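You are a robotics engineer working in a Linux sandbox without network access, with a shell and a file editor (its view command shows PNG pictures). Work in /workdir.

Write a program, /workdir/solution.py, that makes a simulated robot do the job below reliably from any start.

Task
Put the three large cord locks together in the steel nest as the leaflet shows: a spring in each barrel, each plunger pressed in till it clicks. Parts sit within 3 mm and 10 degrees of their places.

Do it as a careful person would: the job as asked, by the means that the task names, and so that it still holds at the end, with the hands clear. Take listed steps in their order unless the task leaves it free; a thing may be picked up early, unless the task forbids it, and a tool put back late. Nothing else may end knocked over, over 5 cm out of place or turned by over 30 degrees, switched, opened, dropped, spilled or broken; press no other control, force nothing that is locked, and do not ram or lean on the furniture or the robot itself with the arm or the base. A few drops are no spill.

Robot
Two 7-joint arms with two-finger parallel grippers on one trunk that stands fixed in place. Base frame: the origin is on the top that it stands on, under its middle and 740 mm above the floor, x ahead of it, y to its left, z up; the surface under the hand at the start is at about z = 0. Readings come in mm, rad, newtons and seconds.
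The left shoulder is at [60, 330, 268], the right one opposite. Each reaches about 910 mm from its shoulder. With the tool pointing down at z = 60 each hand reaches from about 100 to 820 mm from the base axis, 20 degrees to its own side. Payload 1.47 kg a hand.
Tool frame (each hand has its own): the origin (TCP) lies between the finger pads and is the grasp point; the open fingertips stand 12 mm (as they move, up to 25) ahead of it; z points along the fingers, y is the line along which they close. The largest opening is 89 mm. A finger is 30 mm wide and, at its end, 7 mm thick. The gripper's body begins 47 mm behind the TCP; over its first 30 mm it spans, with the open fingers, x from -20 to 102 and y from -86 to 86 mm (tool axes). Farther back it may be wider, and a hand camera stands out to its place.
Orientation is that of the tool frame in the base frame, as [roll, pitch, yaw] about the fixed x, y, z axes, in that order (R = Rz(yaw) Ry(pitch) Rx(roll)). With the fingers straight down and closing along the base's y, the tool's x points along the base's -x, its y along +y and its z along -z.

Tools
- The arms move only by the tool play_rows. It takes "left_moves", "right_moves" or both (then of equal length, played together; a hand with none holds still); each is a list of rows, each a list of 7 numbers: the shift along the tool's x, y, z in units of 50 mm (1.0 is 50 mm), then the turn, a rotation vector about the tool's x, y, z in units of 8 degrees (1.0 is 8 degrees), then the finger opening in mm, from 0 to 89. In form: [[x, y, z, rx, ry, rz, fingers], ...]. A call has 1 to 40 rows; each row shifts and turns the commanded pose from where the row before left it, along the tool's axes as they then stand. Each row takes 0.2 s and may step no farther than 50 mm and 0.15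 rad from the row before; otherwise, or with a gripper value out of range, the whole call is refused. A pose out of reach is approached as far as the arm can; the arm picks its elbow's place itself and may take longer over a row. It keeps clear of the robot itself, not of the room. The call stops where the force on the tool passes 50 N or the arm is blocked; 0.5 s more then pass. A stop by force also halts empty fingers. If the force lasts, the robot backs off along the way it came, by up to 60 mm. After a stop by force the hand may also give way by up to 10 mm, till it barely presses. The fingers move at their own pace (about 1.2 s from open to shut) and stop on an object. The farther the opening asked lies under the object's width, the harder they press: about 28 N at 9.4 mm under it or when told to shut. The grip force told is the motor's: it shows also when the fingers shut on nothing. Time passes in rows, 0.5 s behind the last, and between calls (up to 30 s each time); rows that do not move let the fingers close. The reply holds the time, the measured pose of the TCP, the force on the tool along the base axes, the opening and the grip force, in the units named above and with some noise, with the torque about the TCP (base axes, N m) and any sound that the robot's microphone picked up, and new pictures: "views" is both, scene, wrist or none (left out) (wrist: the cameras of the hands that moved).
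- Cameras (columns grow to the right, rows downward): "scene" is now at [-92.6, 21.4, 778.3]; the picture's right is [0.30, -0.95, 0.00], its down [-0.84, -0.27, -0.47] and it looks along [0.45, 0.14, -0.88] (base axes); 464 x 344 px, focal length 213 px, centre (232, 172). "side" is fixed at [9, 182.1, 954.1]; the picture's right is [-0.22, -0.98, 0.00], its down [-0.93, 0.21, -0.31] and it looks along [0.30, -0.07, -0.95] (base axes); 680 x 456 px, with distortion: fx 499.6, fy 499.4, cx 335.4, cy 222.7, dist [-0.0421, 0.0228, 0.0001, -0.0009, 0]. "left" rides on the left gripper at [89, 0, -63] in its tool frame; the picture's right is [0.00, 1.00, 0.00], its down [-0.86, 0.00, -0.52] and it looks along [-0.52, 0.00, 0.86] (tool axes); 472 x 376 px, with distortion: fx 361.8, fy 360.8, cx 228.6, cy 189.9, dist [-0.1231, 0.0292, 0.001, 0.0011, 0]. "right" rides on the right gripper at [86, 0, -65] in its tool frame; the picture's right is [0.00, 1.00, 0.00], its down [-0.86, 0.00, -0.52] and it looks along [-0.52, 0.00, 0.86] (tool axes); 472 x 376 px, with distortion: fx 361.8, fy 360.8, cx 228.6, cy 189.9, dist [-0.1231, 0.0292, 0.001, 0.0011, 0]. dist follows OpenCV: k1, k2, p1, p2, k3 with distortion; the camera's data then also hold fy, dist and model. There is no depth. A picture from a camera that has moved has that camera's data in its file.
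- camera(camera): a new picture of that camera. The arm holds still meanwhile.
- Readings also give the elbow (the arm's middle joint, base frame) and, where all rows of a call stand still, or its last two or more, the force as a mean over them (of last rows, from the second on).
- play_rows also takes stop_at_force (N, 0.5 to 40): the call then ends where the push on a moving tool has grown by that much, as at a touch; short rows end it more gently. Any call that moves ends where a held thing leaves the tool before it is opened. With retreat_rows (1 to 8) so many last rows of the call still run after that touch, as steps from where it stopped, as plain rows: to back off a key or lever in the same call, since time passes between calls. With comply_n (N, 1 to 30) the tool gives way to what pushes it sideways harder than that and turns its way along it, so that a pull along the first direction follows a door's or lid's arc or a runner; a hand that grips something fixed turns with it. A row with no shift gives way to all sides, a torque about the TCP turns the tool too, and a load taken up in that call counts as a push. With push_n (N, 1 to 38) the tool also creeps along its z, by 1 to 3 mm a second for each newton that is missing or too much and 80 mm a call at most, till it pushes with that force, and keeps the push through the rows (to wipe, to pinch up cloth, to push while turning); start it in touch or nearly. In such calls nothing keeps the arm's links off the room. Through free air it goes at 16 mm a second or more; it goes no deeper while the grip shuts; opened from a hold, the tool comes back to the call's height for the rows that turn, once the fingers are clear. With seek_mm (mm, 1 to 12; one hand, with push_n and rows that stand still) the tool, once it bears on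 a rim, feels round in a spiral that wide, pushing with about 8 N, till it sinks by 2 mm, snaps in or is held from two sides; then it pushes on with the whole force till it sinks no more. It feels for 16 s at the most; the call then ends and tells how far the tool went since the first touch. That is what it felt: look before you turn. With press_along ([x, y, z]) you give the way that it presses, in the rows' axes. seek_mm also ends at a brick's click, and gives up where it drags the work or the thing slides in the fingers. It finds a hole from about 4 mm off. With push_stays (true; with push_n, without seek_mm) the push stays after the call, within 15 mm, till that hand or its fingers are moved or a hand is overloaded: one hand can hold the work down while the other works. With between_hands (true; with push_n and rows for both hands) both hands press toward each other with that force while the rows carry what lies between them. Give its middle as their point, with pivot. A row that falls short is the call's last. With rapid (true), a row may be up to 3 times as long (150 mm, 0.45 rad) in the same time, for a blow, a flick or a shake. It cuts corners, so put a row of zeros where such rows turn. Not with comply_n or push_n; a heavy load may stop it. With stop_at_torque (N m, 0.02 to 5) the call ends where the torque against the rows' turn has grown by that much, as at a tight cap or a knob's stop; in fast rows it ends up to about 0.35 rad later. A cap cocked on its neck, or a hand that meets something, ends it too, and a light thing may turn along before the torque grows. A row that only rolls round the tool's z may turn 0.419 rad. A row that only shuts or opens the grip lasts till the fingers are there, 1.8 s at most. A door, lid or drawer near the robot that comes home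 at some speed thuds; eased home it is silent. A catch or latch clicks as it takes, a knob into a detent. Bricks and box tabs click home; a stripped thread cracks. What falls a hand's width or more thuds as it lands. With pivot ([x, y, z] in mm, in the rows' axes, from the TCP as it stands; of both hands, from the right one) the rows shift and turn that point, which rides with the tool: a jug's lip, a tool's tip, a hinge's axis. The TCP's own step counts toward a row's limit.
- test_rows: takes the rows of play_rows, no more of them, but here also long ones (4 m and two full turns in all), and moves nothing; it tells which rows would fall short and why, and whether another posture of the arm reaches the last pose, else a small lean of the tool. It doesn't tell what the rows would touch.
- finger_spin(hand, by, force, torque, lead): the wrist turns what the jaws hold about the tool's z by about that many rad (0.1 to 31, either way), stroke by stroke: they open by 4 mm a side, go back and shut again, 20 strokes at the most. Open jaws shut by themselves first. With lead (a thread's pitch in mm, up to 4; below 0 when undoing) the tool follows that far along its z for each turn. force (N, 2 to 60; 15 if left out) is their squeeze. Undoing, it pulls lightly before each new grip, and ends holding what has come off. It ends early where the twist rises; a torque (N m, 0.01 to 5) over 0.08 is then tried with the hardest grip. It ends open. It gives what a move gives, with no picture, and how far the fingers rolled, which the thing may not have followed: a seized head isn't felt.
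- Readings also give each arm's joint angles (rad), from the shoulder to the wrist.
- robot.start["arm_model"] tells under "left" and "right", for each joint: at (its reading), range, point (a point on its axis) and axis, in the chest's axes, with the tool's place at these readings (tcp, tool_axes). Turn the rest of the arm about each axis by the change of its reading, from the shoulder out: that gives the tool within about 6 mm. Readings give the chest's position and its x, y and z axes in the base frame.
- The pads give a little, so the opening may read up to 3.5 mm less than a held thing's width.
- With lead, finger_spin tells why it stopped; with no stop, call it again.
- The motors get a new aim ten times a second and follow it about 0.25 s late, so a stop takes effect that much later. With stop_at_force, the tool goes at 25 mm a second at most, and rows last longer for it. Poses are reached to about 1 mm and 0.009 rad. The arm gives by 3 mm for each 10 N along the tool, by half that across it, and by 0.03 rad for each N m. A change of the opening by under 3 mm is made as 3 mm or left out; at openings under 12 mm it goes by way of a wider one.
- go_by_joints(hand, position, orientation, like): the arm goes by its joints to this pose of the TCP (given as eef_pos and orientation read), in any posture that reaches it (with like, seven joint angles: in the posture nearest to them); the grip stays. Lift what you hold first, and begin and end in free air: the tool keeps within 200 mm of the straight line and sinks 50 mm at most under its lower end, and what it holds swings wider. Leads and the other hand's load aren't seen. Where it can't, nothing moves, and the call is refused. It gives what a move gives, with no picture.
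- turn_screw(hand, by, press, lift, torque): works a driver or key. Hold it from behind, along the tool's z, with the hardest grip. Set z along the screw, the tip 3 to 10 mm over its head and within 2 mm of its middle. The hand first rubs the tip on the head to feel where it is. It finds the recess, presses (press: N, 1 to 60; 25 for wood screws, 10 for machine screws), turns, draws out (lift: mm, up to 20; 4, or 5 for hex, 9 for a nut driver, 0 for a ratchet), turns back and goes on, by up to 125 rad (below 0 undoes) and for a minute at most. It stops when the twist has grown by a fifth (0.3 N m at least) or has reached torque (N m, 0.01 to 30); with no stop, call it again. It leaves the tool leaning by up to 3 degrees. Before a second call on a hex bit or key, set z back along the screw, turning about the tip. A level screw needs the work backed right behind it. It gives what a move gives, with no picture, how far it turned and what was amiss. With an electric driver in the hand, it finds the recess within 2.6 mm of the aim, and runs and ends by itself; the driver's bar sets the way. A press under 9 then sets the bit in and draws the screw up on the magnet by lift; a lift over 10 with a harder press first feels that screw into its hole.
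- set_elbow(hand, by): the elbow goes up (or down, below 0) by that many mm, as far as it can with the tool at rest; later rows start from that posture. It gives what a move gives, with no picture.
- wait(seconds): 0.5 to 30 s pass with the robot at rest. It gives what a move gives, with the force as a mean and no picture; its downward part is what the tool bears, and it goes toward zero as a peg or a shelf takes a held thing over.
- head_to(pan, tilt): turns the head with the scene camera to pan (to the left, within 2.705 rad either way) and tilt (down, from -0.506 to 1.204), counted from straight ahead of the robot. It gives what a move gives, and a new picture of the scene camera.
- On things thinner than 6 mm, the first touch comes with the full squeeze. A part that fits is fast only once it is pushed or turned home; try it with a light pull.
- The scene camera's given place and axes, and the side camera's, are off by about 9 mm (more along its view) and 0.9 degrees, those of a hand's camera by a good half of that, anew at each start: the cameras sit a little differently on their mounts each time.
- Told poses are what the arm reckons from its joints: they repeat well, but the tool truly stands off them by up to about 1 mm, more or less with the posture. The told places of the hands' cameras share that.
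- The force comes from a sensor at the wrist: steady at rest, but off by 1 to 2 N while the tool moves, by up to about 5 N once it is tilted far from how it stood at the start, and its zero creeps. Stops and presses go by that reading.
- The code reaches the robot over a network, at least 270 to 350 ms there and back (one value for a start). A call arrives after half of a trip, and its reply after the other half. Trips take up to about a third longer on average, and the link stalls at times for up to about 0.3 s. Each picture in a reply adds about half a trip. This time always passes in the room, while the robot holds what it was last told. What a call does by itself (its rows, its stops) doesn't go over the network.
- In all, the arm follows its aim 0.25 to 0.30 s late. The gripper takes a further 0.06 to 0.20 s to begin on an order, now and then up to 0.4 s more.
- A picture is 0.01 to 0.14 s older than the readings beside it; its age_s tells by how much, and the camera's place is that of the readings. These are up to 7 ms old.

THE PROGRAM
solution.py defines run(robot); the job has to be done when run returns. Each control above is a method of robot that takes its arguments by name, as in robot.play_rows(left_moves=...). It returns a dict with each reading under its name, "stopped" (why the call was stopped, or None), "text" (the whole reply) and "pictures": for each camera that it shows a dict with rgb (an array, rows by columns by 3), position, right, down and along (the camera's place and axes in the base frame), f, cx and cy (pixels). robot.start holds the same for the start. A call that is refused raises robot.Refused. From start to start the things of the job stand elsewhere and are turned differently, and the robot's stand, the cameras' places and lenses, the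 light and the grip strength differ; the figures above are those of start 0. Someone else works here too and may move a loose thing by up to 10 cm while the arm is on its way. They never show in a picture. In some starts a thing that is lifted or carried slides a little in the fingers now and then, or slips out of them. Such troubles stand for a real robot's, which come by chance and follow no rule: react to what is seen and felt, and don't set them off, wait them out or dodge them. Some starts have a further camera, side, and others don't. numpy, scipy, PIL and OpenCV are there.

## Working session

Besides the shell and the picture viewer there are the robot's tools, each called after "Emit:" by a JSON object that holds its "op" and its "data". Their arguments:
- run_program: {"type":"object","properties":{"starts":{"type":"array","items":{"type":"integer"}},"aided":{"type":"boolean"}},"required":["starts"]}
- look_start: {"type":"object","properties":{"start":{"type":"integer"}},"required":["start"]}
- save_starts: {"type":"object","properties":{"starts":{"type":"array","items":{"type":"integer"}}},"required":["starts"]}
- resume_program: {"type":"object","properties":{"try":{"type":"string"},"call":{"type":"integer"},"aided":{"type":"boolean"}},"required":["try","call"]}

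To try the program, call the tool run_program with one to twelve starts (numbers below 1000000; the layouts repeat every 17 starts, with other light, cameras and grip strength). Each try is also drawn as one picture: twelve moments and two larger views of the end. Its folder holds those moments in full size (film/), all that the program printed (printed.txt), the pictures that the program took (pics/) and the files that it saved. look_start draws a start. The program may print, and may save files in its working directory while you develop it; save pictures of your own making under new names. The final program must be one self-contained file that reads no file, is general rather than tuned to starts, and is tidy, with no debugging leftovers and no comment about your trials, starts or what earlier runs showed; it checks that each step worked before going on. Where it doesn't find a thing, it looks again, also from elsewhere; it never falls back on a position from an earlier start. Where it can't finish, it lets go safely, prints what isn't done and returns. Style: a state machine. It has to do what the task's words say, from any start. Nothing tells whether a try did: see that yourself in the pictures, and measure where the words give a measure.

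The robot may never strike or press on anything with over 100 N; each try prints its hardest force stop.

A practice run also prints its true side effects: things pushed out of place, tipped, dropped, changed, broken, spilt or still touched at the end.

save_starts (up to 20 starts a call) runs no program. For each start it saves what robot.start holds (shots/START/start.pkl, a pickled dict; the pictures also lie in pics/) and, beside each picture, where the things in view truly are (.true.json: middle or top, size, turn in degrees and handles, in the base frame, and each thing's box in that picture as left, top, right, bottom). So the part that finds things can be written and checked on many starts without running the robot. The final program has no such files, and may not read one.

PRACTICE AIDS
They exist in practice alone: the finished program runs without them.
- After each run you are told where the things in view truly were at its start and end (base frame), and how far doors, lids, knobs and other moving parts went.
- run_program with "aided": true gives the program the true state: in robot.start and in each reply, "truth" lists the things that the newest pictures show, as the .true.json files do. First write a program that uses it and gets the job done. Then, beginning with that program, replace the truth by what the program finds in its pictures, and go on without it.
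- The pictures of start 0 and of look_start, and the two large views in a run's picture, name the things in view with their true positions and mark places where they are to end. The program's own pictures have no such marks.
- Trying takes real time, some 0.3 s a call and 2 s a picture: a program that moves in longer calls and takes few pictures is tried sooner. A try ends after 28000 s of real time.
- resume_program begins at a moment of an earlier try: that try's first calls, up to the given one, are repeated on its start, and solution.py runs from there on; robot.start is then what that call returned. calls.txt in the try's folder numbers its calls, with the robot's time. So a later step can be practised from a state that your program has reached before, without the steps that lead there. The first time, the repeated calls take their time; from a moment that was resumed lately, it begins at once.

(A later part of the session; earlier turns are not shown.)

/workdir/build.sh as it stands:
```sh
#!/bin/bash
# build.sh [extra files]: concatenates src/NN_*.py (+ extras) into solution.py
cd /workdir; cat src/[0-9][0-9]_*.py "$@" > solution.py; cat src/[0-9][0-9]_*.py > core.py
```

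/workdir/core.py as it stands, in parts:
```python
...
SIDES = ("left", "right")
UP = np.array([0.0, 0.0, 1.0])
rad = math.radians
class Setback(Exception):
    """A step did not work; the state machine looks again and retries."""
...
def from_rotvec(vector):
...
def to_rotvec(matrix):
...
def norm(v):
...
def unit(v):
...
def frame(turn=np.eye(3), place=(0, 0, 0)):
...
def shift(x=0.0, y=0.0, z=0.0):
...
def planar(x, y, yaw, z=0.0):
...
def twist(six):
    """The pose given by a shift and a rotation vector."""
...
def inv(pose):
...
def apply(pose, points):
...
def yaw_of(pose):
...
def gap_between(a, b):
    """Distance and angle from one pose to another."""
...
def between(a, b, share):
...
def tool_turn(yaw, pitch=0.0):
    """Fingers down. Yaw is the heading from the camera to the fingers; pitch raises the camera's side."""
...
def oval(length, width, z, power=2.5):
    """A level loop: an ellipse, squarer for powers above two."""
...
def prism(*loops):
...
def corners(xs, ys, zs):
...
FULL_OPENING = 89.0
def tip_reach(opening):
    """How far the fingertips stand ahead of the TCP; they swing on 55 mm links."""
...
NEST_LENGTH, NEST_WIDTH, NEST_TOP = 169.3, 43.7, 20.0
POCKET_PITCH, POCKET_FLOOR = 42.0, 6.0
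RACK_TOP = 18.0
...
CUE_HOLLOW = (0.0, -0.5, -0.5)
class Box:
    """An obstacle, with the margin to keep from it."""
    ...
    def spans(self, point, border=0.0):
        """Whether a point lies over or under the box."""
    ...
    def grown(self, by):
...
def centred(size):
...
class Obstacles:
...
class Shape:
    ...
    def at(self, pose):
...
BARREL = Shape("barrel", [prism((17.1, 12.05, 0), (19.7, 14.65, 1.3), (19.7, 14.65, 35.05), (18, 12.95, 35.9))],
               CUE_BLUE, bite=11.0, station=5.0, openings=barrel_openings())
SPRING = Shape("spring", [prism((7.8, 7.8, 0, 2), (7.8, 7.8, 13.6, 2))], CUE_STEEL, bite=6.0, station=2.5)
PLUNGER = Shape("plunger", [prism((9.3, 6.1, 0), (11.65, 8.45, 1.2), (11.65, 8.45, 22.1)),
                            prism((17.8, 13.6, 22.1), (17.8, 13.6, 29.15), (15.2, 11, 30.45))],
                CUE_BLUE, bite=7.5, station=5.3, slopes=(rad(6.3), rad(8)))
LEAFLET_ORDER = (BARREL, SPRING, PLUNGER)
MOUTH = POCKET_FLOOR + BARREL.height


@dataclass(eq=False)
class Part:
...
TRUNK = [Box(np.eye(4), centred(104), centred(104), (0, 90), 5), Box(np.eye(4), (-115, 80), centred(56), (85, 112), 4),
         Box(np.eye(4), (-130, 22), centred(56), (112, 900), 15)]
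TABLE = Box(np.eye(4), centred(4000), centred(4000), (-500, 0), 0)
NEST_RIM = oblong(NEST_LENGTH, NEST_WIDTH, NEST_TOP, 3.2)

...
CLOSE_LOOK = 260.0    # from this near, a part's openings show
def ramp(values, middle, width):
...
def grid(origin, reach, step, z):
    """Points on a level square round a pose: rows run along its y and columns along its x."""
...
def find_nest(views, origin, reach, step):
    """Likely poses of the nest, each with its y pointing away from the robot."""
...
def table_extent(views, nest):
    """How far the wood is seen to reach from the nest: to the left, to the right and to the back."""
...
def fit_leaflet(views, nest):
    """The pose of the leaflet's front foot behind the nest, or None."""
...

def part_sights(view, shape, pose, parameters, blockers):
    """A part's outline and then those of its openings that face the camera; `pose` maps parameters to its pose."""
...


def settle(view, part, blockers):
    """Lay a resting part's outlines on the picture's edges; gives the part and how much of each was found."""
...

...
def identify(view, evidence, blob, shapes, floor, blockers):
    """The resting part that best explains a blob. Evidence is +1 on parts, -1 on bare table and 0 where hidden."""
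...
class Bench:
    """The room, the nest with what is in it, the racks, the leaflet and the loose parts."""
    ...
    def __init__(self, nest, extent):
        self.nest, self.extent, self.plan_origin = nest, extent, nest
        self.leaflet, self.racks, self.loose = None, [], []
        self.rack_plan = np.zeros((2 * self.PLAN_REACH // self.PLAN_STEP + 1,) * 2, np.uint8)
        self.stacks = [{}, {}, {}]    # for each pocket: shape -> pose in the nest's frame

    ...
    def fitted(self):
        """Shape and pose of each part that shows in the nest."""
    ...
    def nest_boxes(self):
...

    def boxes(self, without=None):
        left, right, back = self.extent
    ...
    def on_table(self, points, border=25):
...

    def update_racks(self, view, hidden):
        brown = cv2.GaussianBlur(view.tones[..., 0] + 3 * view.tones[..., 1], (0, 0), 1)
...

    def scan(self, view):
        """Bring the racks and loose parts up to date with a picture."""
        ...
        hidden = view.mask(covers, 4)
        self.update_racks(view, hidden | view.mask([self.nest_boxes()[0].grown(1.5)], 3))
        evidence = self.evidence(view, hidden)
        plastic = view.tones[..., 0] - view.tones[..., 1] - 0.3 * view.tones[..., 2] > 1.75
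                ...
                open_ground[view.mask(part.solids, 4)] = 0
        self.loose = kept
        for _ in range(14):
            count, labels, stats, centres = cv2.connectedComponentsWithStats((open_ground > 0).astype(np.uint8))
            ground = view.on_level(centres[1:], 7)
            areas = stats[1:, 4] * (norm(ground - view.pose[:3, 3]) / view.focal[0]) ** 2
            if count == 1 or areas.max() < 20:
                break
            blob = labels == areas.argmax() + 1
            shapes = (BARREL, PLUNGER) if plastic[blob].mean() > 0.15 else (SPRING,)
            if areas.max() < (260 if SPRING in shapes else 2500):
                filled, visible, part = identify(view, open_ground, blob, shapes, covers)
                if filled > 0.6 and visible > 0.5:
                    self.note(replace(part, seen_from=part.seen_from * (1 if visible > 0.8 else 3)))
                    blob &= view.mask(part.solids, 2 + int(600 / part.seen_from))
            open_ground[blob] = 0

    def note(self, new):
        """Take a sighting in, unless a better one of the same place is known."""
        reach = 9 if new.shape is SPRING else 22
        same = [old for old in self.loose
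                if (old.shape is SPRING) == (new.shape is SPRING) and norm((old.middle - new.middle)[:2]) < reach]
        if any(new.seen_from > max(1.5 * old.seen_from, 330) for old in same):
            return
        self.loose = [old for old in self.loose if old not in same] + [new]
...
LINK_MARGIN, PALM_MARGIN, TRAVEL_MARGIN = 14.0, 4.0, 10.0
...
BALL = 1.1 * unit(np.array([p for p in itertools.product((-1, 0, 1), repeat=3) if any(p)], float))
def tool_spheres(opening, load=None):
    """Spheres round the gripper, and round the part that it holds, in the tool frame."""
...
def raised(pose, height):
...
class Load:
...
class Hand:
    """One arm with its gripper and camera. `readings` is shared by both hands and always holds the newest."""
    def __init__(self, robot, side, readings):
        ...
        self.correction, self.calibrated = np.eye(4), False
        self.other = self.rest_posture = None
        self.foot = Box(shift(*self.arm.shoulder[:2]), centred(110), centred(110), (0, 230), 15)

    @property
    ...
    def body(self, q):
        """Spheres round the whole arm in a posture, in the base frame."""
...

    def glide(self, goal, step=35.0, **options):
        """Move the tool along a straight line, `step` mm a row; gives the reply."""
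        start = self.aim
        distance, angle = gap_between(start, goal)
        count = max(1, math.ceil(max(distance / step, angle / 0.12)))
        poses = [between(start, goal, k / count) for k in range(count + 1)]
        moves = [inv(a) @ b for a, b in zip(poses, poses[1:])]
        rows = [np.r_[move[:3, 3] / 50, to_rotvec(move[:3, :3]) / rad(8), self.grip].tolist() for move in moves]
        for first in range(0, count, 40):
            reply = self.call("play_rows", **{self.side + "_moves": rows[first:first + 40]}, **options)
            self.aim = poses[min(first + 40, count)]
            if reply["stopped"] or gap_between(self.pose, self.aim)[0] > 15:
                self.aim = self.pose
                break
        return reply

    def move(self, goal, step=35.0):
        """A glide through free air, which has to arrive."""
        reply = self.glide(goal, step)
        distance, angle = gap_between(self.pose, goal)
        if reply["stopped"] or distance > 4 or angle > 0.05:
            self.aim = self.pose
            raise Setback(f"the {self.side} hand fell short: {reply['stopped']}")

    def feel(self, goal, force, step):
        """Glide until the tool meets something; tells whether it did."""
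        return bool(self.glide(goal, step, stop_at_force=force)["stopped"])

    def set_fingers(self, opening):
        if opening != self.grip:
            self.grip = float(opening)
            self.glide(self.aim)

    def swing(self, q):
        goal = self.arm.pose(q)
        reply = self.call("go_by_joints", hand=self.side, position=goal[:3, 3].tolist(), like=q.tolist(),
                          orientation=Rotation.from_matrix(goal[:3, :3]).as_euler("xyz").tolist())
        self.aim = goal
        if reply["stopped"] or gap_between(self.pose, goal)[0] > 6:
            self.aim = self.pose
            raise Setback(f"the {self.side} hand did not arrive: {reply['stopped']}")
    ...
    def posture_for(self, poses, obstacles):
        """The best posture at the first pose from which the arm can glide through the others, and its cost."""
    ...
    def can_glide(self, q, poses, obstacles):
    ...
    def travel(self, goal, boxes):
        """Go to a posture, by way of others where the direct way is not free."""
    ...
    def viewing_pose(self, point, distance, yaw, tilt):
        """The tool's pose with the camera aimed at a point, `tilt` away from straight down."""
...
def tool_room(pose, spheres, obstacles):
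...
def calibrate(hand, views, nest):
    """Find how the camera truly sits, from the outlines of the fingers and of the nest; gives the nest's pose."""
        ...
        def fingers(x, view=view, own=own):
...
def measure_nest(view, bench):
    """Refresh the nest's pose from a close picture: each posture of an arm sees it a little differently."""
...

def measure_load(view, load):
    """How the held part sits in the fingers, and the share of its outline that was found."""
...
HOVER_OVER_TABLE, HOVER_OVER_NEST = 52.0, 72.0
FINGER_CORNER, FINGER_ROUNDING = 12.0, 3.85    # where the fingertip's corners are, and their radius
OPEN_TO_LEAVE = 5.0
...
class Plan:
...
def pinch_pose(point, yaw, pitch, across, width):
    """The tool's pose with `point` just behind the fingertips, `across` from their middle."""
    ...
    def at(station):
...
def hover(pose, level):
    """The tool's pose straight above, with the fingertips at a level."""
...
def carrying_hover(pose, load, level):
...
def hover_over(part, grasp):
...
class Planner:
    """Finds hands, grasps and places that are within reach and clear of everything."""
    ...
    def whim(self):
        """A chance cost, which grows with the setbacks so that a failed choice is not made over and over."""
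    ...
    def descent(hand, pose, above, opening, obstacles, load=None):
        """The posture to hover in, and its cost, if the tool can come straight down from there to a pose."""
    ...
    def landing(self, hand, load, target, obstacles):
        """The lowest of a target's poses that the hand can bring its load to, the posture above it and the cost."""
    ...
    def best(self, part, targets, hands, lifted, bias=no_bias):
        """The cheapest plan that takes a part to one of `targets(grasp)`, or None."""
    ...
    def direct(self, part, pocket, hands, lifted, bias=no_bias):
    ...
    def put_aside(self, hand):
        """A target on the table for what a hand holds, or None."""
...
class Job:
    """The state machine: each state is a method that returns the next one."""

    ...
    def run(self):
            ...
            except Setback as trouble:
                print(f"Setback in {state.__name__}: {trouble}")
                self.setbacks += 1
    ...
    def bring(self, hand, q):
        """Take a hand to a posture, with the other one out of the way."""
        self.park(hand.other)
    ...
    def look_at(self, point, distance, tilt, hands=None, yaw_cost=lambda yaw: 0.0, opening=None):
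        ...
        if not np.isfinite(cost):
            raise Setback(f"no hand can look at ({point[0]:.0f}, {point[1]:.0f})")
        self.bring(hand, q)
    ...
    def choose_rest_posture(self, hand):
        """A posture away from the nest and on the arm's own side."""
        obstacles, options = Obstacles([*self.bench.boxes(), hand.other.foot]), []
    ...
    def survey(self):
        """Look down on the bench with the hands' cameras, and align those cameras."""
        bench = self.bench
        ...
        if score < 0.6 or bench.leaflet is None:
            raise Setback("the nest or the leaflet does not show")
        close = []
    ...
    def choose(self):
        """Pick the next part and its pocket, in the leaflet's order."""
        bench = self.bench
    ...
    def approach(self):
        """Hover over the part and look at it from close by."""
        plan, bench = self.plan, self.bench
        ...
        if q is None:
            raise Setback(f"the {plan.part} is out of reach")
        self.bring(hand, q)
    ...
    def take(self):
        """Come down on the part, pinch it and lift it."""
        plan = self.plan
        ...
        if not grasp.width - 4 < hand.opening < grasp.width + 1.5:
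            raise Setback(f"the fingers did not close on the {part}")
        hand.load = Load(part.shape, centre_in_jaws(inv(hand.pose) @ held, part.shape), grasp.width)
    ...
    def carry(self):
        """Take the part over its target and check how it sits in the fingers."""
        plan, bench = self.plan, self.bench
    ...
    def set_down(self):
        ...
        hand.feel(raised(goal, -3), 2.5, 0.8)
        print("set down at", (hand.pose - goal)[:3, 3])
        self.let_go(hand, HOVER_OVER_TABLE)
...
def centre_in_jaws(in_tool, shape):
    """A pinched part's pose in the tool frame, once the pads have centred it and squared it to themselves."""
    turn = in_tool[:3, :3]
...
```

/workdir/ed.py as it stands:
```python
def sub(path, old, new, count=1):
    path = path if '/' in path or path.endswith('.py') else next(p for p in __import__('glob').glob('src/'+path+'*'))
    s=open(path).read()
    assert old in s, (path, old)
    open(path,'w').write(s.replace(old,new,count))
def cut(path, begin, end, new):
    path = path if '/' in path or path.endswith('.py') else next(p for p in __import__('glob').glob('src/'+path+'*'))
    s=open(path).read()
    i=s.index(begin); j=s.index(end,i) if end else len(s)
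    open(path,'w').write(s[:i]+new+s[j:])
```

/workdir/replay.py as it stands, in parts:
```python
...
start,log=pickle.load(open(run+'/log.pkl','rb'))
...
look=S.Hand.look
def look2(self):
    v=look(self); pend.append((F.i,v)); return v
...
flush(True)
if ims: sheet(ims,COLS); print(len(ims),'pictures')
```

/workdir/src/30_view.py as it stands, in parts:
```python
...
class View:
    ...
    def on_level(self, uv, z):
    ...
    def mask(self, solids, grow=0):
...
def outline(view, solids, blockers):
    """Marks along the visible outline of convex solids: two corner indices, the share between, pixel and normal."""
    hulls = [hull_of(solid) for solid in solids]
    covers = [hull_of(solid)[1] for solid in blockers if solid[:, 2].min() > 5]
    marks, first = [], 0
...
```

```bash
cd /workdir; python3 - <<'EOF'
from ed import *
# ---- view
sub('30','''    hulls = [hull_of(solid) for solid in solids]
    covers''','''    if min(solid[:, 2].min() for solid in solids) < 5:
        return [np.zeros(0)] * 5
    hulls = [hull_of(solid) for solid in solids]
    covers''')
# ---- find
cut('40','def part_sights','def settle','''def fit_rack(view, rack, brown, blockers):
    """A rack's box with its sides laid on the picture's edges, if enough of them show."""
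    to_camera, (length, width, height) = inv(view.pose), rack.half

    def box(x):
        return Box(rack.pose @ planar(0, 0, x[4]), (-length - x[0], length + x[1]), (-width - x[2], width + x[3]),
                   (-height, height), 0.6)

    hidden = [apply(to_camera, solid) for solid in blockers]
    sight = Sight(view, 60 * brown, lambda x: [apply(to_camera, box(x).corners)], lambda x: hidden)
    x = fit([sight], np.zeros(5), (2, 2, 2, 2, 0.01), (10, 6, 3, 2))
    return box(x) if sight.hits > 40 and sight.match > 0.5 else rack


def part_sights(view, shape, pose, parameters, blockers, behind=()):
    """A part's outline and then those of its openings that face the camera; `pose` maps parameters to its pose.

    The outline is left out where it runs in front of the solids `behind`, against which it would show badly.
    """
    to_camera = inv(view.pose)
    hidden, dark = ([apply(to_camera, solid) for solid in solids] for solids in (blockers, behind))
    sights = [Sight(view, shape.cue, lambda x: shape.at(to_camera @ pose(x)), lambda x: hidden + dark)]
    eye = apply(inv(pose(np.zeros(parameters))), view.pose[:3, 3])
    rims = [rim for rim, facing in shape.openings if unit(eye - rim.mean(0)) @ facing > 0.3]
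    if rims and norm(eye) < CLOSE_LOOK:
        sights.append(Sight(view, CUE_HOLLOW, lambda x: [apply(to_camera @ pose(x), rim) for rim in rims],
                            lambda x: hidden, weight=2.0, contrast=6.0))
    return sights


''')
# ---- bench
sub('50','''        self.leaflet, self.racks, self.loose = None, [], []
''','''        self.leaflet, self.racks, self.loose = None, [], []
        self.puzzles = []             # places where something showed that was not made out
''')
sub('50','''    def boxes(self, without=None):''','''    def blocks(self):
        return [self.nest_boxes()[0], *self.racks]

    def dark_solids(self):
        """What a dark part shows badly against: the pockets and the other parts."""
        return [*(apply(self.pocket(index, NEST_TOP), POCKET_RIM) for index in range(3)),
                *(solid for shape, pose in self.fitted() for solid in shape.at(pose)),
                *(solid for part in self.loose for solid in part.solids)]

    def boxes(self, without=None):''')
cut('50','    def update_racks','    def scan','''    def update_racks(self, view, hidden, covers):
        brown = cv2.GaussianBlur(view.tones[..., 0] + 3 * view.tones[..., 1], (0, 0), 1)
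        votes = np.where(brown > 0.3, 1.0, -1.0) * ~(hidden | (view.tones[..., 0] > 0.65))
        foot, top = (grid(self.plan_origin, self.PLAN_REACH, self.PLAN_STEP, z) for z in (2, RACK_TOP - 2))
        near = self.on_table(foot) & (norm(foot - view.pose[:3, 3]) < 1.8 * view.pose[2, 3])
        both = np.minimum(view.sample(votes, foot), view.sample(votes, top)) * near
        self.rack_plan[both > 0.5], self.rack_plan[both < -0.5] = 1, 0
        clean = cv2.morphologyEx(self.rack_plan, cv2.MORPH_CLOSE, np.ones((3, 3), np.uint8))
        clean = cv2.morphologyEx(clean, cv2.MORPH_OPEN, np.ones((7, 7), np.uint8))
        known, self.racks = self.racks, []
        for contour in cv2.findContours(clean, cv2.RETR_EXTERNAL, cv2.CHAIN_APPROX_SIMPLE)[0]:
            centre, size, angle = cv2.minAreaRect(contour * self.PLAN_STEP - self.PLAN_REACH)
            if size[0] * size[1] < 900:
                continue
            rack = Box(self.plan_origin @ planar(*centre, rad(angle)), centred(size[0]), centred(size[1]), (0, RACK_TOP), 3.5)
            for old in known:
                if old.margin < rack.margin and norm(old.corners[:, None] - rack.corners).min(0).max() < 7:
                    rack = old
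            if norm(rack.corners - view.pose[:3, 3]).min() < CLOSE_LOOK:
                rack = fit_rack(view, rack, brown, [*covers, *(solid for part in self.loose for solid in part.solids)])
            self.racks.append(rack)

    def evidence(self, view, hidden):
        """+1 where a picture shows a loose part, -1 on bare table and 0 where it cannot tell."""
        blue, red, _ = view.tones.transpose(2, 0, 1)
        wood = (blue < 0.25).astype(np.float32)
        level = cv2.blur(blue * wood, (61, 61)) / (cv2.blur(wood, (61, 61)) + 1e-3)
        evidence = ramp(blue - level, 0.28, 0.12)
        racks = view.mask([rack.grown(rack.margin) for rack in self.racks], 2)
        evidence = np.where(racks, ramp(blue - red, 0.72, 0.15), evidence)
        nest = view.mask([self.blocks()[0].grown(0.7)], 3)
        evidence = np.where(nest, ramp(blue - red, 1.25, 0.15).clip(0), evidence)
        coarse = cv2.resize(np.dstack(np.meshgrid(*map(np.arange, view.size))).astype(np.float32), (60, 48))
        ground = view.on_level(coarse, 0)
        near = self.on_table(ground) & (norm(ground - view.pose[:3, 3]) < 2.2 * view.pose[2, 3])
        evidence *= ~hidden * cv2.resize(near.astype(np.uint8), tuple(view.size))
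        return np.where(ndimage.binary_fill_holes(evidence > 0) & (evidence < 0.5), 0.5, evidence)

    def floor_under(self, view, pixel):
        """The level of the block or the table on which a thing seen at this pixel rests."""
        tops = [(2 * block.half[2], block) for block in self.blocks()]
        return max((top for top, block in tops if block.spans(view.on_level(pixel, top + 2), 1)), default=0.0)

''')
sub('50','''        self.update_racks(view, hidden | view.mask([self.nest_boxes()[0].grown(1.5)], 3))
''','''        nest = self.blocks()[0].grown(1.5)
        self.update_racks(view, hidden | view.mask([nest], 3), [*covers, nest])
''')
cut('50','''        self.loose = kept''','    def note','''        self.loose = kept
        self.puzzles = [place for place in self.puzzles
                        if not (view.sample(evidence, place[None]) < -0.5 and norm(place - view.pose[:3, 3]) < CLOSE_LOOK)]
        for _ in range(14):
            count, labels, stats, centres = cv2.connectedComponentsWithStats((open_ground > 0).astype(np.uint8))
            ground = view.on_level(centres[1:], 7)
            areas = stats[1:, 4] * (norm(ground - view.pose[:3, 3]) / view.focal[0]) ** 2
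            if count == 1 or areas.max() < 12:
                break
            largest = areas.argmax()
            blob, part = labels == largest + 1, None
            shapes = (BARREL, PLUNGER) if plastic[blob].mean() > 0.15 else (SPRING,)
            if 20 < areas.max() < (260 if SPRING in shapes else 2500):
                floor = self.floor_under(view, centres[largest + 1])
                filled, visible, part = identify(view, open_ground, blob, shapes, floor, covers)
            if part and filled > 0.6 and visible > 0.5:
                self.note(replace(part, seen_from=part.seen_from * (1 if visible > 0.8 else 3)))
                blob &= view.mask(part.solids, 2 + int(600 / part.seen_from))
            elif all(norm(ground[largest] - other.middle) > 30 for other in self.loose):
                self.puzzles.append(ground[largest])
            open_ground[blob] = 0

''')
sub('25','''NEST_RIM = oblong''','''POCKET_RIM = oval(24.2, 17.7, 0)
NEST_RIM = oblong''')
sub('25','''MOUTH = POCKET_FLOOR + BARREL.height
''','''MOUTH = POCKET_FLOOR + BARREL.height
BORE_FLOOR = POCKET_FLOOR + 4.7
SEATS = {BARREL: POCKET_FLOOR, SPRING: BORE_FLOOR, PLUNGER: BORE_FLOOR + SPRING.height}    # where each foot comes to rest
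''')
# ---- hand
cut('60','    def glide','    def set_fingers','''    def glide(self, goal, step=35.0, **options):
        """Move the tool along a straight line, `step` mm a row; gives the reply."""
        start = self.aim
        distance, angle = gap_between(start, goal)
        count = max(1, math.ceil(max(distance / step, angle / 0.12)))
        poses = [between(start, goal, k / count) for k in range(count + 1)]
        moves = [inv(a) @ b for a, b in zip(poses, poses[1:])]
        rows = [np.r_[move[:3, 3] / 50, to_rotvec(move[:3, :3]) / rad(8), self.grip].tolist() for move in moves]
        for first in range(0, count, 40):
            reply = self.call("play_rows", **{self.side + "_moves": rows[first:first + 40]}, **options)
            self.aim = poses[min(first + 40, count)]
            if reply["stopped"]:
                share = (self.pose - start)[:3, 3] @ (goal - start)[:3, 3] / max(distance, 1e-3) ** 2
                self.aim = between(start, goal, np.clip(share, 0, 1))
                if gap_between(self.pose, self.aim)[0] > 3:
                    self.aim = self.pose
                break
        return reply

    def move(self, goal, step=35.0):
        """A glide through free air, which has to arrive."""
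        reply = self.glide(goal, step)
        self.check_arrival(goal, reply["stopped"])

    def feel(self, goal, force, step):
        """Glide until the tool meets something; tells whether it did."""
        stopped = self.glide(goal, step, stop_at_force=force)["stopped"]
        if not stopped and self.load:
            self.check_load()
        return bool(stopped)

    def lean(self, depth, spot):
        """Bear down by so much more, steering against the arm's sideways give; gives the reply."""
        aside = 0.5 * (spot - self.pose[:2, 3]) + 0.12 * (self.force - self.idle_force)[:2]
        return self.glide(shift(*np.clip(aside, -1, 1), -depth) @ self.aim)

    def check_arrival(self, goal, stopped):
        distance, angle = gap_between(self.pose, goal)
        if stopped or distance > 4 or angle > 0.05:
            self.aim = self.pose
            self.check_load()
            raise Setback(f"the {self.side} hand did not arrive: {stopped or 'it fell short'}")

    def check_load(self):
        if self.load and self.opening < self.load.width - 4.5:
            raise Setback(f"the {self.load.shape.name} has slipped out")

''')
cut('60','''        if reply["stopped"] or gap_between(self.pose, goal)[0] > 6:''','    def look','''        self.check_arrival(goal, reply["stopped"])

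''')
sub('60','''        self.other = self.rest_posture = None
''','''        self.other = self.rest_posture = None
        self.idle_force = np.zeros(3)
''')
# ---- measure
cut('65','def measure_load',None,'''def measure_load(view, load, behind):
    """How the held part sits in the fingers, and the share of its outline that was found."""
    pinch = shift(z=tip_reach(load.width) - FINGER_ROUNDING)

    def attempt(slide):
        def in_tool(x):
            return pinch @ twist(x + slide) @ inv(pinch) @ load.in_tool

        sights = part_sights(view, load.shape, lambda x: view.tool @ in_tool(x), 6, view.finger_solids(), behind)
        x = fit(sights, np.zeros(6), (0.5, 0.1, 0.5, 0.01, 0.02, 0.08), (6, 4, 2, 1.5))
        return in_tool(x), sum(sight.hits for sight in sights) / max(sum(sight.marks for sight in sights), 20)

    return attempt(np.zeros(6))


def measure_seat(view, bench, pocket, shape):
    """How far above its place a part in the nest shows, and the share of its outline that was found."""
    pose = bench.nest @ bench.stacks[pocket][shape]
    rim = (NEST_TOP if shape is BARREL else MOUTH) - POCKET_FLOOR
    sunk = apply(bench.pocket(pocket), prism((21, 16, 0), (21, 16, rim)))
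    others = [solid for solid in bench.dark_solids() if norm((solid.mean(0) - pose[:3, 3])[:2]) > 5]
    sights = part_sights(view, shape, lambda x: pose @ twist(x), 6, view.finger_solids(), [sunk, *others])
    x = fit(sights, np.zeros(6), (0.3, 0.3, 3, 0.004, 0.004, 0.03), (8, 5, 3, 2, 1.5))
    return x[2], sum(sight.hits for sight in sights) / max(sum(sight.marks for sight in sights), 15)


''')
EOF
cat > src/80_job.py <<'EOF'
# ---------------------------------------------------------------- the job

PATIENCE = 14          # setbacks and detours allowed between two finished steps
MOST_STATES = 220      # states allowed between two finished steps
MOST_PRESS = 43.0      # N


class Job:
    """The state machine: each state is a method that returns the next one."""

    def __init__(self, robot):
        self.robot, readings = robot, dict(robot.start)
        self.hands = left, right = [Hand(robot, side, readings) for side in SIDES]
        left.other, right.other = right, left
        self.bench = self.planner = self.plan = self.release = self.pocket = None
        self.active, self.surveyed = right, False
        self.wanted, self.lost = BARREL, None    # the kind of part needed next; where one went missing
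        self.clicked = set()
        self.troubles = self.states = self.refusals = 0
        self.looked = []

    def run(self):
        state = self.locate
        while state:
            self.states += 1
            try:
                state = state()
            except Setback as trouble:
                print(f"Setback in {state.__name__}: {trouble}")
                self.count_trouble()
                state = self.recover
            if state and (self.troubles > PATIENCE or self.states > MOST_STATES):
                state = self.give_up

    # ---- helpers

    def count_trouble(self):
        self.troubles += 1
        if self.planner:
            self.planner.doubt = 0.6 * (self.troubles - 1)

    def step_done(self):
        self.troubles = self.states = self.planner.doubt = 0
        self.looked = []

    def park(self, hand):
        if np.abs(hand.q - hand.rest_posture).max() > 0.15:
            hand.travel(hand.rest_posture, self.bench.boxes())

    def bring(self, hand, q):
        """Take a hand to a posture, with the other one out of the way."""
        self.park(hand.other)
        self.active = hand
        hand.travel(q, self.bench.boxes())

    def look_at(self, point, distance, tilts, hands=None, yaw_cost=lambda yaw: 0.0, opening=None):
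        """Take a picture of a point with whichever hand and heading suit best, at the first tilt that is in reach."""
        worlds = {hand: hand.obstacles(self.bench.boxes(), hand.other.rest_posture) for hand in hands or self.hands}
        for tilt in np.radians(tilts):
            options = []
            for hand, yaw in itertools.product(worlds, np.radians(np.arange(0, 360, 30))):
                pose = hand.viewing_pose(point, distance, yaw_of(self.bench.nest) + yaw, tilt)
                if tool_room(pose, tool_spheres(max(hand.opening, opening or 0), hand.load), worlds[hand]) > TRAVEL_MARGIN:
                    q, cost = hand.posture_for([pose], worlds[hand])
                    options.append((cost + yaw_cost(yaw) + 0.7 * (hand is not self.active) + self.planner.whim(), hand, q))
            cost, hand, q = min(options, key=lambda option: option[0], default=(np.inf, None, None))
            if np.isfinite(cost):
                self.bring(hand, q)
                if opening is not None:
                    hand.set_fingers(opening)
                return hand.look()
        raise Setback(f"no hand can look at ({point[0]:.0f}, {point[1]:.0f})")

    def choose_rest_posture(self, hand):
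        """A posture away from the nest and on the arm's own side."""
        obstacles, options = Obstacles([*self.bench.boxes(), hand.other.foot]), []
        for radius, heading, height, turn in itertools.product(
                (240, 330), np.radians(np.arange(-100, 101, 20)), (350, 480), (-1.5, 1.5)):
            place = hand.arm.shoulder * [1, 1, 0] + [radius * math.cos(heading), radius * math.sin(heading), height]
            pose = frame(tool_turn(heading + turn), place)
            cost = (0.015 * max(560 - norm(place - self.bench.nest[:3, 3]), 0) + 0.5 * abs(heading)
                    + 0.01 * max(330 - place[1] * np.sign(hand.arm.shoulder[1]), 0))
            if tool_room(pose, tool_spheres(FULL_OPENING), obstacles) > 20:
                q, more = hand.posture_for([pose], obstacles)
                options.append((cost + more, q))
        cost, q = min(options, key=lambda option: option[0], default=(np.inf, None))
        return q if np.isfinite(cost) else hand.q

    def head_view(self, picture):
        view = View(picture)
        view.robot_solids = [s[:3] + s[3] * BALL for hand in self.hands for s in hand.body(hand.q)]
        view.robot_solids += [box.corners for box in TRUNK[:2]]
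        return view

    # ---- getting to know the bench

    def locate(self):
        """Find the nest and the table's edges roughly, from the head; on a second try from three headings."""
        if self.troubles:
            views = [self.head_view(self.active.call("head_to", pan=pan, tilt=1.0)["pictures"]["scene"])
                     for pan in (-0.6, 0.6, 0.0)]
        else:
            views = [self.head_view(self.robot.start["pictures"]["scene"])]
        found = [nest for score, nest in find_nest(views, shift(350), 600, 4) if score > 0.2]
        if not found:
            raise Setback("the head does not see the nest")
        nest = found[self.troubles // 2 % len(found)]
        self.bench = Bench(nest, table_extent(views, nest))
        self.planner = Planner(self.bench, self.hands)
        for hand in self.hands:
            hand.move(raised(hand.aim, max(350 - hand.pose[2, 3], 20)))
        for hand in self.hands:
            hand.rest_posture = self.choose_rest_posture(hand)
        return self.survey

    def survey(self):
        """Look down on the bench with the hands' cameras, and align those cameras."""
        bench = self.bench
        views = [self.look_at(apply(bench.nest, (x, 15, 0)), 420, (0, 15), yaw_cost=lambda yaw: 4 * abs(math.cos(yaw)),
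                              opening=FULL_OPENING) for x in (-240, 0, 240)]
        score, bench.nest = find_nest(views[1:2], bench.nest, 140, 1.5)[0]
        bench.leaflet = fit_leaflet(views, bench.nest)
        if score < 0.6 or bench.leaflet is None:
            raise Setback("the nest or the leaflet does not show")
        close = []
        for hand in (self.active, self.active.other):
            middle = bench.pocket(1, NEST_TOP)[:3, 3]
            first = self.look_at(middle, 220, (5, 15), [hand], lambda yaw: 2 * abs(math.cos(yaw)), FULL_OPENING)
            heading = yaw_of(first.tool) - yaw_of(bench.nest) + np.pi
            second = self.look_at(middle, 190, (31, 20), [hand], lambda yaw: 2 * abs(math.cos(yaw - heading)), 24)
            bench.nest = calibrate(hand, [first, second], bench.nest)
            close += [first, second]
        bench.leaflet = fit_leaflet(views, bench.nest)
        for view in views + close:
            bench.scan(view)
        self.surveyed = True
        self.step_done()
        return self.choose

    def places_to_look(self):
        """Points, with the distance to look from, where the wanted part may be; the likeliest come first."""
        bench = self.bench
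        alike = [part for part in bench.loose if (part.shape is SPRING) == (self.wanted is SPRING)]
        yield from ((part.middle, 190) for part in alike if part.shape is self.wanted or part.seen_from > 300)
        yield from ((place, 190) for place in sorted(bench.puzzles, key=lambda p: norm(p - bench.nest[:3, 3]))[:6])
        for distance, across, along in ((400, (-150, 150, -450, 450), (-150, 60, -300)),
                                        (210, (-100, 100, -290, 290), (0, 130, -130))):
            spots = apply(bench.nest, corners(across, along, [0]))
            yield from ((spot, distance) for spot in spots[np.argsort(norm(spots - bench.nest[:3, 3]))])

    def search(self):
        """Look at one more place for the wanted part."""
        for point, distance in self.places_to_look():
            if all(norm(point - other) > 0.2 * distance or before != distance for other, before in self.looked):
                self.looked.append((point, distance))
                try:
                    self.bench.scan(self.look_at(point, distance, (0, 20, 40), opening=FULL_OPENING))
                except Setback as trouble:
                    print(f"Passed over in search: {trouble}")
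                return self.choose
        print(f"No {self.wanted.name} that can be taken was found.")
        return self.give_up

    # ---- moving the parts

    def choose(self):
        """Pick the next part and its pocket, in the leaflet's order."""
        bench = self.bench
        for self.wanted, self.pocket in itertools.product(LEAFLET_ORDER, range(3)):
            if self.wanted not in bench.stacks[self.pocket]:
                parts = sorted((part for part in bench.loose if part.shape is self.wanted),
                               key=lambda part: norm(part.middle - bench.nest[:3, 3]) + 100 * self.planner.whim())
                self.plan = self.planner.plan(parts, self.pocket, lambda hand, grasp: 0.7 * (hand is not self.active))
                return self.approach if self.plan else self.search
            if self.wanted is PLUNGER and self.pocket not in self.clicked:
                return self.press
        return self.finish

    def approach(self):
        """Hover over the part and look at it from close by."""
        plan, bench = self.plan, self.bench
        hand, grasp = plan.hand, plan.grasp
        obstacles = hand.obstacles(bench.boxes(without=plan.part), hand.other.rest_posture)
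        q, _ = self.planner.descent(hand, grasp.entry, hover_over(plan.part, grasp), grasp.opening, obstacles)
        if q is None:
            raise Setback(f"the {plan.part} is out of reach")
        self.bring(hand, q)
        hand.set_fingers(grasp.opening)
        bench.scan(hand.look())
        part = min(bench.loose, key=lambda part: norm(part.middle - plan.part.middle), default=None)
        if not part or part.shape is not plan.part.shape or norm(part.middle - plan.part.middle) > 25:
            self.lost = plan.part.middle
            raise Setback(f"the {plan.part} is no longer there")
        if part is plan.part:
            bench.scan(self.look_at(part.middle, 170, (10, 25, 40), [hand], opening=FULL_OPENING))
            part = min(bench.loose, key=lambda part: norm(part.middle - plan.part.middle), default=None)
            if not part or part is plan.part or part.shape is not plan.part.shape:
                bench.loose = [other for other in bench.loose if other is not plan.part]
                raise Setback(f"the {plan.part} does not show clearly")

        def bias(_, other):
            return 4 * gap_between(other.pose, grasp.pose)[1]

        if plan.target.resting:
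            self.plan = self.planner.best(part, lambda _: [plan.target], [hand], part, bias)
        else:
            self.plan = self.planner.direct(part, self.pocket, [hand], part, bias)
        if not self.plan or self.plan.cost > plan.cost + 3:
            self.count_trouble()
            return self.choose
        return self.take

    def take(self):
        """Come down on the part, pinch it and lift it."""
        plan, bench = self.plan, self.bench
        hand, part, grasp = plan.hand, plan.part, plan.grasp
        above = hover_over(part, grasp)
        obstacles = hand.obstacles(bench.boxes(without=part))
        distance, angle = gap_between(hand.aim, above)
        if distance > 20 or angle > 0.35 or not hand.can_glide(hand.q, [above, grasp.entry], obstacles):
            self.bring(hand, self.planner.descent(hand, grasp.entry, above, grasp.opening, obstacles)[0])
        hand.set_fingers(grasp.opening)
        hand.move(above)
        self.lost = part.middle
        if hand.feel(raised(grasp.entry, 2.5 if part.lying else 0), 4, 3):
            raise Setback(f"the fingers met something on their way down to the {part}")
        lift = 0.0
        if part.lying:
            if hand.feel(raised(grasp.entry, -3), 2.5, 0.8):
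                lift = hand.aim[2, 3] + 0.9 - grasp.entry[2, 3]
            hand.move(raised(grasp.entry, lift))
        if gap_between(grasp.entry, grasp.pose)[0] > 0:
            hand.move(raised(grasp.pose, lift), 1.5)
        hand.set_fingers(0)
        print("grip", hand.opening, round(lift, 1), (inv(grasp.pose) @ hand.pose)[:3, 3], hand.force)  # DEBUG
        if not grasp.width - 3.5 < hand.opening < grasp.width + 1.5:
            raise Setback(f"the fingers did not close on the {part}")
        hand.load = Load(part.shape, centre_in_jaws(inv(hand.pose) @ raised(part.pose, lift), part.shape), grasp.width)
        bench.loose.remove(part)
        self.refusals = 0
        hand.move(carrying_hover(hand.aim, hand.load, part.spot[2, 3] + HOVER_OVER_TABLE), 15)
        return self.carry

    def carry(self):
        """Take the part over its target and check how it sits in the fingers."""
        plan, bench = self.plan, self.bench
        hand = plan.hand
        release, q, _ = self.planner.landing(hand, hand.load, plan.target, hand.obstacles(bench.boxes(), hand.other.rest_posture))
        if q is None:
            self.refusals += 2
            raise Setback(f"the {hand.load.shape.name} cannot be brought to its place")
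        self.bring(hand, q)
        view, before = hand.look(), bench.nest
        hand.check_load()
        if plan.target.resting:
            bench.scan(view)
            if any(norm((part.middle - release[:3, 3])[:2]) < 45 for part in bench.loose):
                self.refusals += 2
                raise Setback("the place on the table is taken")
            self.release = release
            return self.set_down
        in_tool, match = measure_load(view, hand.load, () if hand.load.shape is SPRING else bench.dark_solids())
        print("load", round(match, 2), (in_tool - hand.load.in_tool)[:3, 3], np.degrees(to_rotvec(in_tool[:3, :3] @ hand.load.in_tool[:3, :3].T)), hand.opening)  # DEBUG
        hand.load.in_tool = in_tool
        measure_nest(view, bench)
        print("nest", (inv(before) @ bench.nest)[:3, 3])  # DEBUG
        moved = bench.nest @ inv(before)
        plan.target.poses, self.release = [moved @ pose for pose in plan.target.poses], moved @ release
        return self.insert

    def let_go(self, hand, level):
        hand.set_fingers(hand.load.width + OPEN_TO_LEAVE)
        hand.load = self.lost = None
        hand.move(raised(hand.aim, 14), 7)
        hand.move(hover(hand.aim, level))

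    def set_down(self):
        """Lower the part till it meets the table, and let go."""
        hand = self.plan.hand
        goal = self.release @ inv(hand.load.in_tool)
        hand.move(raised(goal, 12), 15)
        hand.feel(raised(goal, -4), 2.5, 1.0)
        print("set down at", (hand.pose - goal)[:3, 3])  # DEBUG
        hand.check_load()
        self.let_go(hand, HOVER_OVER_TABLE)
        self.bench.loose.append(replace(self.plan.target.resting))
        self.count_trouble()
        return self.choose

    def insert(self):
        """Lower the part into its pocket or barrel, giving way to the chamfers, and let go."""
        bench, hand = self.bench, self.plan.hand
        shape = hand.load.shape
        goal = self.release @ inv(hand.load.in_tool)
        foot = apply(inv(bench.nest) @ self.release, np.vstack(shape.solids))[:, 2].min()
        depth = (NEST_TOP if shape is BARREL else MOUTH) - foot
        hand.move(raised(goal, depth + 8), 15)
        hand.idle_force = hand.force
        for _ in range(5):
            blocked = hand.feel(raised(goal, -2 if foot < POCKET_FLOOR + 1 else 0), 3, 1.2)
            hand.check_load()
            short = hand.pose[2, 3] - goal[2, 3]
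            print("insert", blocked, (inv(bench.nest)[:3, :3] @ (hand.pose - goal)[:3, 3]), hand.force)  # DEBUG
            if not blocked or short < 1.2:
                break
            stop = hand.aim
            hand.glide(raised(stop, -3))
            aside = shift(*np.clip(0.4 * (hand.force - hand.idle_force)[:2], -1, 1))
            print("   leaned", (inv(bench.nest)[:3, :3] @ (hand.pose - goal)[:3, 3]), inv(bench.nest)[:3, :3] @ (hand.force - hand.idle_force))  # DEBUG
            goal = aside @ goal
            hand.glide(aside @ raised(stop, hand.pose[2, 3] - stop[2, 3] + 0.5))
        if short > 1.2 and depth - short < 0.55 * depth + 1:
            self.refusals += 1
            raise Setback(f"the {shape.name} does not go in")
        hand.look()  # DEBUG
        self.let_go(hand, HOVER_OVER_NEST)
        bench.stacks[self.pocket][shape] = shift((self.pocket - 1) * POCKET_PITCH, 0, SEATS[shape])
        return self.check_seat

    def check_seat(self):
        """See that the part just let go sits at its place; where the picture leaves a doubt, feel for its top."""
        bench, stack = self.bench, self.bench.stacks[self.pocket]
        shape = PLUNGER if PLUNGER in stack else BARREL
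        view = self.active.look()
        bench.scan(view)
        high, match = measure_seat(view, bench, self.pocket, shape)
        print("seat", round(high, 1), round(match, 2))  # DEBUG
        if shape is BARREL and (match < 0.55 or abs(high) > 1.5):
            _, top, _ = self.bear_down(MOUTH, 7.0)
            if abs(top - MOUTH) > 1.8:
                stack.clear()
                self.lost = bench.pocket(self.pocket)[:3, 3]
                raise Setback(f"the barrel does not sit in pocket {self.pocket + 1}")
        self.step_done()
        return self.choose

    def bear_down(self, level, most):
        """Press with shut fingertips on a top expected at a level, till it clicks or takes `most` newtons.

        Gives the top's level at the first touch and at the end, and whether a click was heard.
        """
        bench, options = self.bench, []
        top = bench.pocket(self.pocket, level)[:3, 3]
        for hand, yaw in itertools.product(self.hands, np.radians(np.arange(0, 360, 90))):
            pose = pinch_pose(top + UP * FINGER_ROUNDING, yaw_of(bench.nest) + yaw, 0, 0, 0)
            obstacles = hand.obstacles(bench.boxes(), hand.other.rest_posture)
            q, cost = hand.posture_for([raised(pose, 32), raised(pose, -10)], obstacles)
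            options.append((cost + 0.2 * abs(math.sin(yaw)) + 1.5 * (hand is not self.active) + self.planner.whim(), hand, pose, q))
        _, hand, pose, q = min(options, key=lambda option: option[0])
        if q is None:
            raise Setback(f"no hand can press on pocket {self.pocket + 1}")
        self.bring(hand, q)
        hand.set_fingers(0)
        before = bench.nest
        measure_nest(hand.look(), bench)
        pose = bench.nest @ inv(before) @ pose
        hand.move(raised(pose, 15))
        hand.idle_force, click = hand.force, False
        touched = hand.feel(raised(pose, -7), 2.5, 1.2)
        first = hand.pose[2, 3] - pose[2, 3] + level
        for _ in range(16 if touched else 0):
            missing = most - (hand.force - hand.idle_force)[2]
            if click or missing < 0:
                break
            reply = hand.lean(min(3.5, 0.8 + missing / 3.3), pose[:2, 3])
            print("   lean", (hand.pose - pose)[:3, 3], hand.force - hand.idle_force, reply.get("heard"))  # DEBUG
            click = any(word in str(reply.get("heard")) for word in ("snap", "click"))
            if reply["stopped"]:
                break
        last = hand.pose[2, 3] - pose[2, 3] + level
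        hand.glide(between(hand.aim, raised(pose, last - level + 3), 1), 4)
        hand.move(raised(pose, 32))
        print("pressed", round(first, 1), round(last, 1), click)  # DEBUG
        return first, last, click

    def press(self):
        """Press the plunger till it clicks."""
        level = SEATS[PLUNGER] + PLUNGER.height
        _, _, click = self.bear_down(level, MOST_PRESS)
        if not click:
            raise Setback(f"the plunger in pocket {self.pocket + 1} did not click")
        self.clicked.add(self.pocket)
        self.step_done()
        return self.choose

    # ---- troubles and endings

    def recover(self):
        """Get the hand clear, and go on with what it holds or look for what was lost."""
        if not self.surveyed:
            return self.locate
        hand = self.active
        if hand.load and hand.opening < hand.load.width - 4.5:
            hand.load, self.lost = None, hand.pose[:3, 3] * [1, 1, 0]
        if not hand.load and hand.grip == 0 and hand.opening > 1:
            hand.set_fingers(min(hand.opening + OPEN_TO_LEAVE, FULL_OPENING))
        clear = carrying_hover(hand.aim, hand.load, HOVER_OVER_NEST) if hand.load else hover(hand.aim, HOVER_OVER_NEST)
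        hand.move(clear, 10)
        if hand.load:
            if self.refusals >= 2:
                self.plan.target, self.refusals = self.planner.put_aside(hand), 0
                if not self.plan.target:
                    return self.give_up
            return self.carry
        if self.lost is not None:
            place, self.lost = self.lost, None
            self.bench.scan(self.look_at(place, 330, (0, 20, 40), opening=FULL_OPENING))
        return self.choose

    def finish(self):
        """Take the hands away."""
        for hand in self.hands:
            self.park(hand)
        print("All three cord locks are together.")

    def give_up(self):
        """Put down what is held, take the hands away and tell what is left to do."""
        hand = self.active
        try:
            if hand.load:
                self.plan.target = self.planner.put_aside(hand) or self.plan.target
                if self.plan.target and self.plan.target.resting:
                    self.carry()()
            if self.bench:
                for hand in self.hands:
                    self.park(hand)
        except Setback as trouble:
            print(f"Setback in give_up: {trouble}")
        for pocket in range(3):
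            stack = self.bench.stacks[pocket] if self.bench else {}
            missing = [f"no {shape.name}" for shape in LEAFLET_ORDER if shape not in stack]
            if pocket not in self.clicked:
                print(f"Not done: cord lock {pocket + 1} has {', '.join(missing) or 'not clicked'}.")


def centre_in_jaws(in_tool, shape):
    """A pinched part's pose in the tool frame, once the pads have centred it and squared it to themselves."""
    turn, middle = in_tool[:3, :3], apply(in_tool, UP * shape.height / 2)
    if abs(turn[1, 2]) < 0.5:
        turn = from_rotvec(np.cross(unit([0, 1, 0] - turn[:, 2] * turn[1, 2]), [0, 1, 0])) @ turn
    return frame(turn, middle * [1, 0, 1] - turn[:, 2] * shape.height / 2)


def run(robot):
    Job(robot).run()
EOF
cat > src/dev.py <<'EOF'


# ================= development only
import pickle, time, os, traceback, io
_run = run
LOG, SNAPS = [], {}
RESUME = None    # (run folder, call)
HOOK = None      # an experiment to run in place of the resumed state


class Recorder:
    def __init__(self, robot):
        self._robot, self.start, self.Refused = robot, robot.start, robot.Refused

    def __getattr__(self, name):
        def call(**arguments):
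            try:
                reply = getattr(self._robot, name)(**arguments)
            except self.Refused as refusal:
                LOG.append((name, arguments, str(refusal)))
                raise
            LOG.append((name, arguments, reply))
            if reply.get("stopped") and "changed by as much" not in reply["stopped"]:
                print(f"   [call {len(LOG)} stopped: {reply['stopped']}]")
            if reply.get("heard"):
                print(f"   [call {len(LOG)} heard: {reply['heard']}]")
            return reply
        return call


class _Saver(pickle.Pickler):
    def persistent_id(self, obj):
        if isinstance(obj, Recorder):
            return "@robot"
        if isinstance(obj, Shape):
            return obj.name.upper()
        if isinstance(obj, type) and globals().get(obj.__name__) is obj and obj.__module__ == Job.__module__:
            return obj.__name__
        if isinstance(obj, np.ndarray) and obj.ndim == 3 and obj.shape[0] > 100:
            return "@none"


def _load(data, robot):
    loader = pickle.Unpickler(io.BytesIO(data))
    loader.persistent_load = lambda key: {"@robot": robot, "@none": None}[key] if key[0] == "@" else globals()[key]
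    return loader.load()


def _trace(name):
    inner = getattr(Job, name)

    def state(self):
        plan = self.plan
        buffer = io.BytesIO()
        _Saver(buffer).dump(self)
        SNAPS.setdefault(len(LOG), (name, buffer.getvalue()))
        what = (f" {plan.hand.side} {plan.part} cost {plan.cost:.1f}/{plan.grasp.cost:.1f} tilt {np.degrees(np.arccos(-plan.grasp.pose[2, 2])):.0f}"
                f"{' STAGED' * bool(plan.target.resting)} pocket {self.pocket}") if name == "approach" else ""
        if name != "choose":
            print(f"== {name} call {len(LOG)} t={self.hands[0].readings['time_s']:.0f}{what}", flush=True)
        following = inner(self)
        if name == "survey":
            print("   loose:", "; ".join(map(str, self.bench.loose)), "puzzles", np.round(self.bench.puzzles).tolist())
        return following
    state.__name__ = name
    setattr(Job, name, state)


for _name in ("locate survey choose approach take carry set_down insert check_seat press search recover finish inspect "
              "extract give_up").split():
    if hasattr(Job, _name):
        _trace(_name)


def run(robot):
    np.set_printoptions(precision=2, suppress=True, linewidth=160)
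    recorder, start = Recorder(robot), robot.start
    try:
        if RESUME:
            folder = "/workdir/runs/" + RESUME[0]
            start, old = pickle.load(open(folder + "/log.pkl", "rb"))
            LOG.extend(old[:RESUME[1]])
            name, data = pickle.load(open(folder + "/snaps.pkl", "rb"))[RESUME[1]]
            job = _load(data, recorder)
            if HOOK:
                name = HOOK(job)
            if name:
                job.locate = getattr(job, name)
                job.run()
        else:
            _run(recorder)
    except Exception:
        print("CRASH", traceback.format_exc())
    finally:
        if getattr(robot, "replay", False) is not True:
            pickle.dump((start, LOG), open("log.pkl", "wb"))
            pickle.dump(SNAPS, open("snaps.pkl", "wb"))
EOF
./build.sh src/dev.py; python3 replay.py 009_start0 0 30 1 3 2>&1 | tail -20
```

```text
== locate call 0 t=0
== survey call 2 t=4
Setback in survey: the left hand did not arrive: it fell short
== recover call 7 t=14
== locate call 7 t=14
DIVERGED at 8 go_by_joints head_to
1 pictures
```

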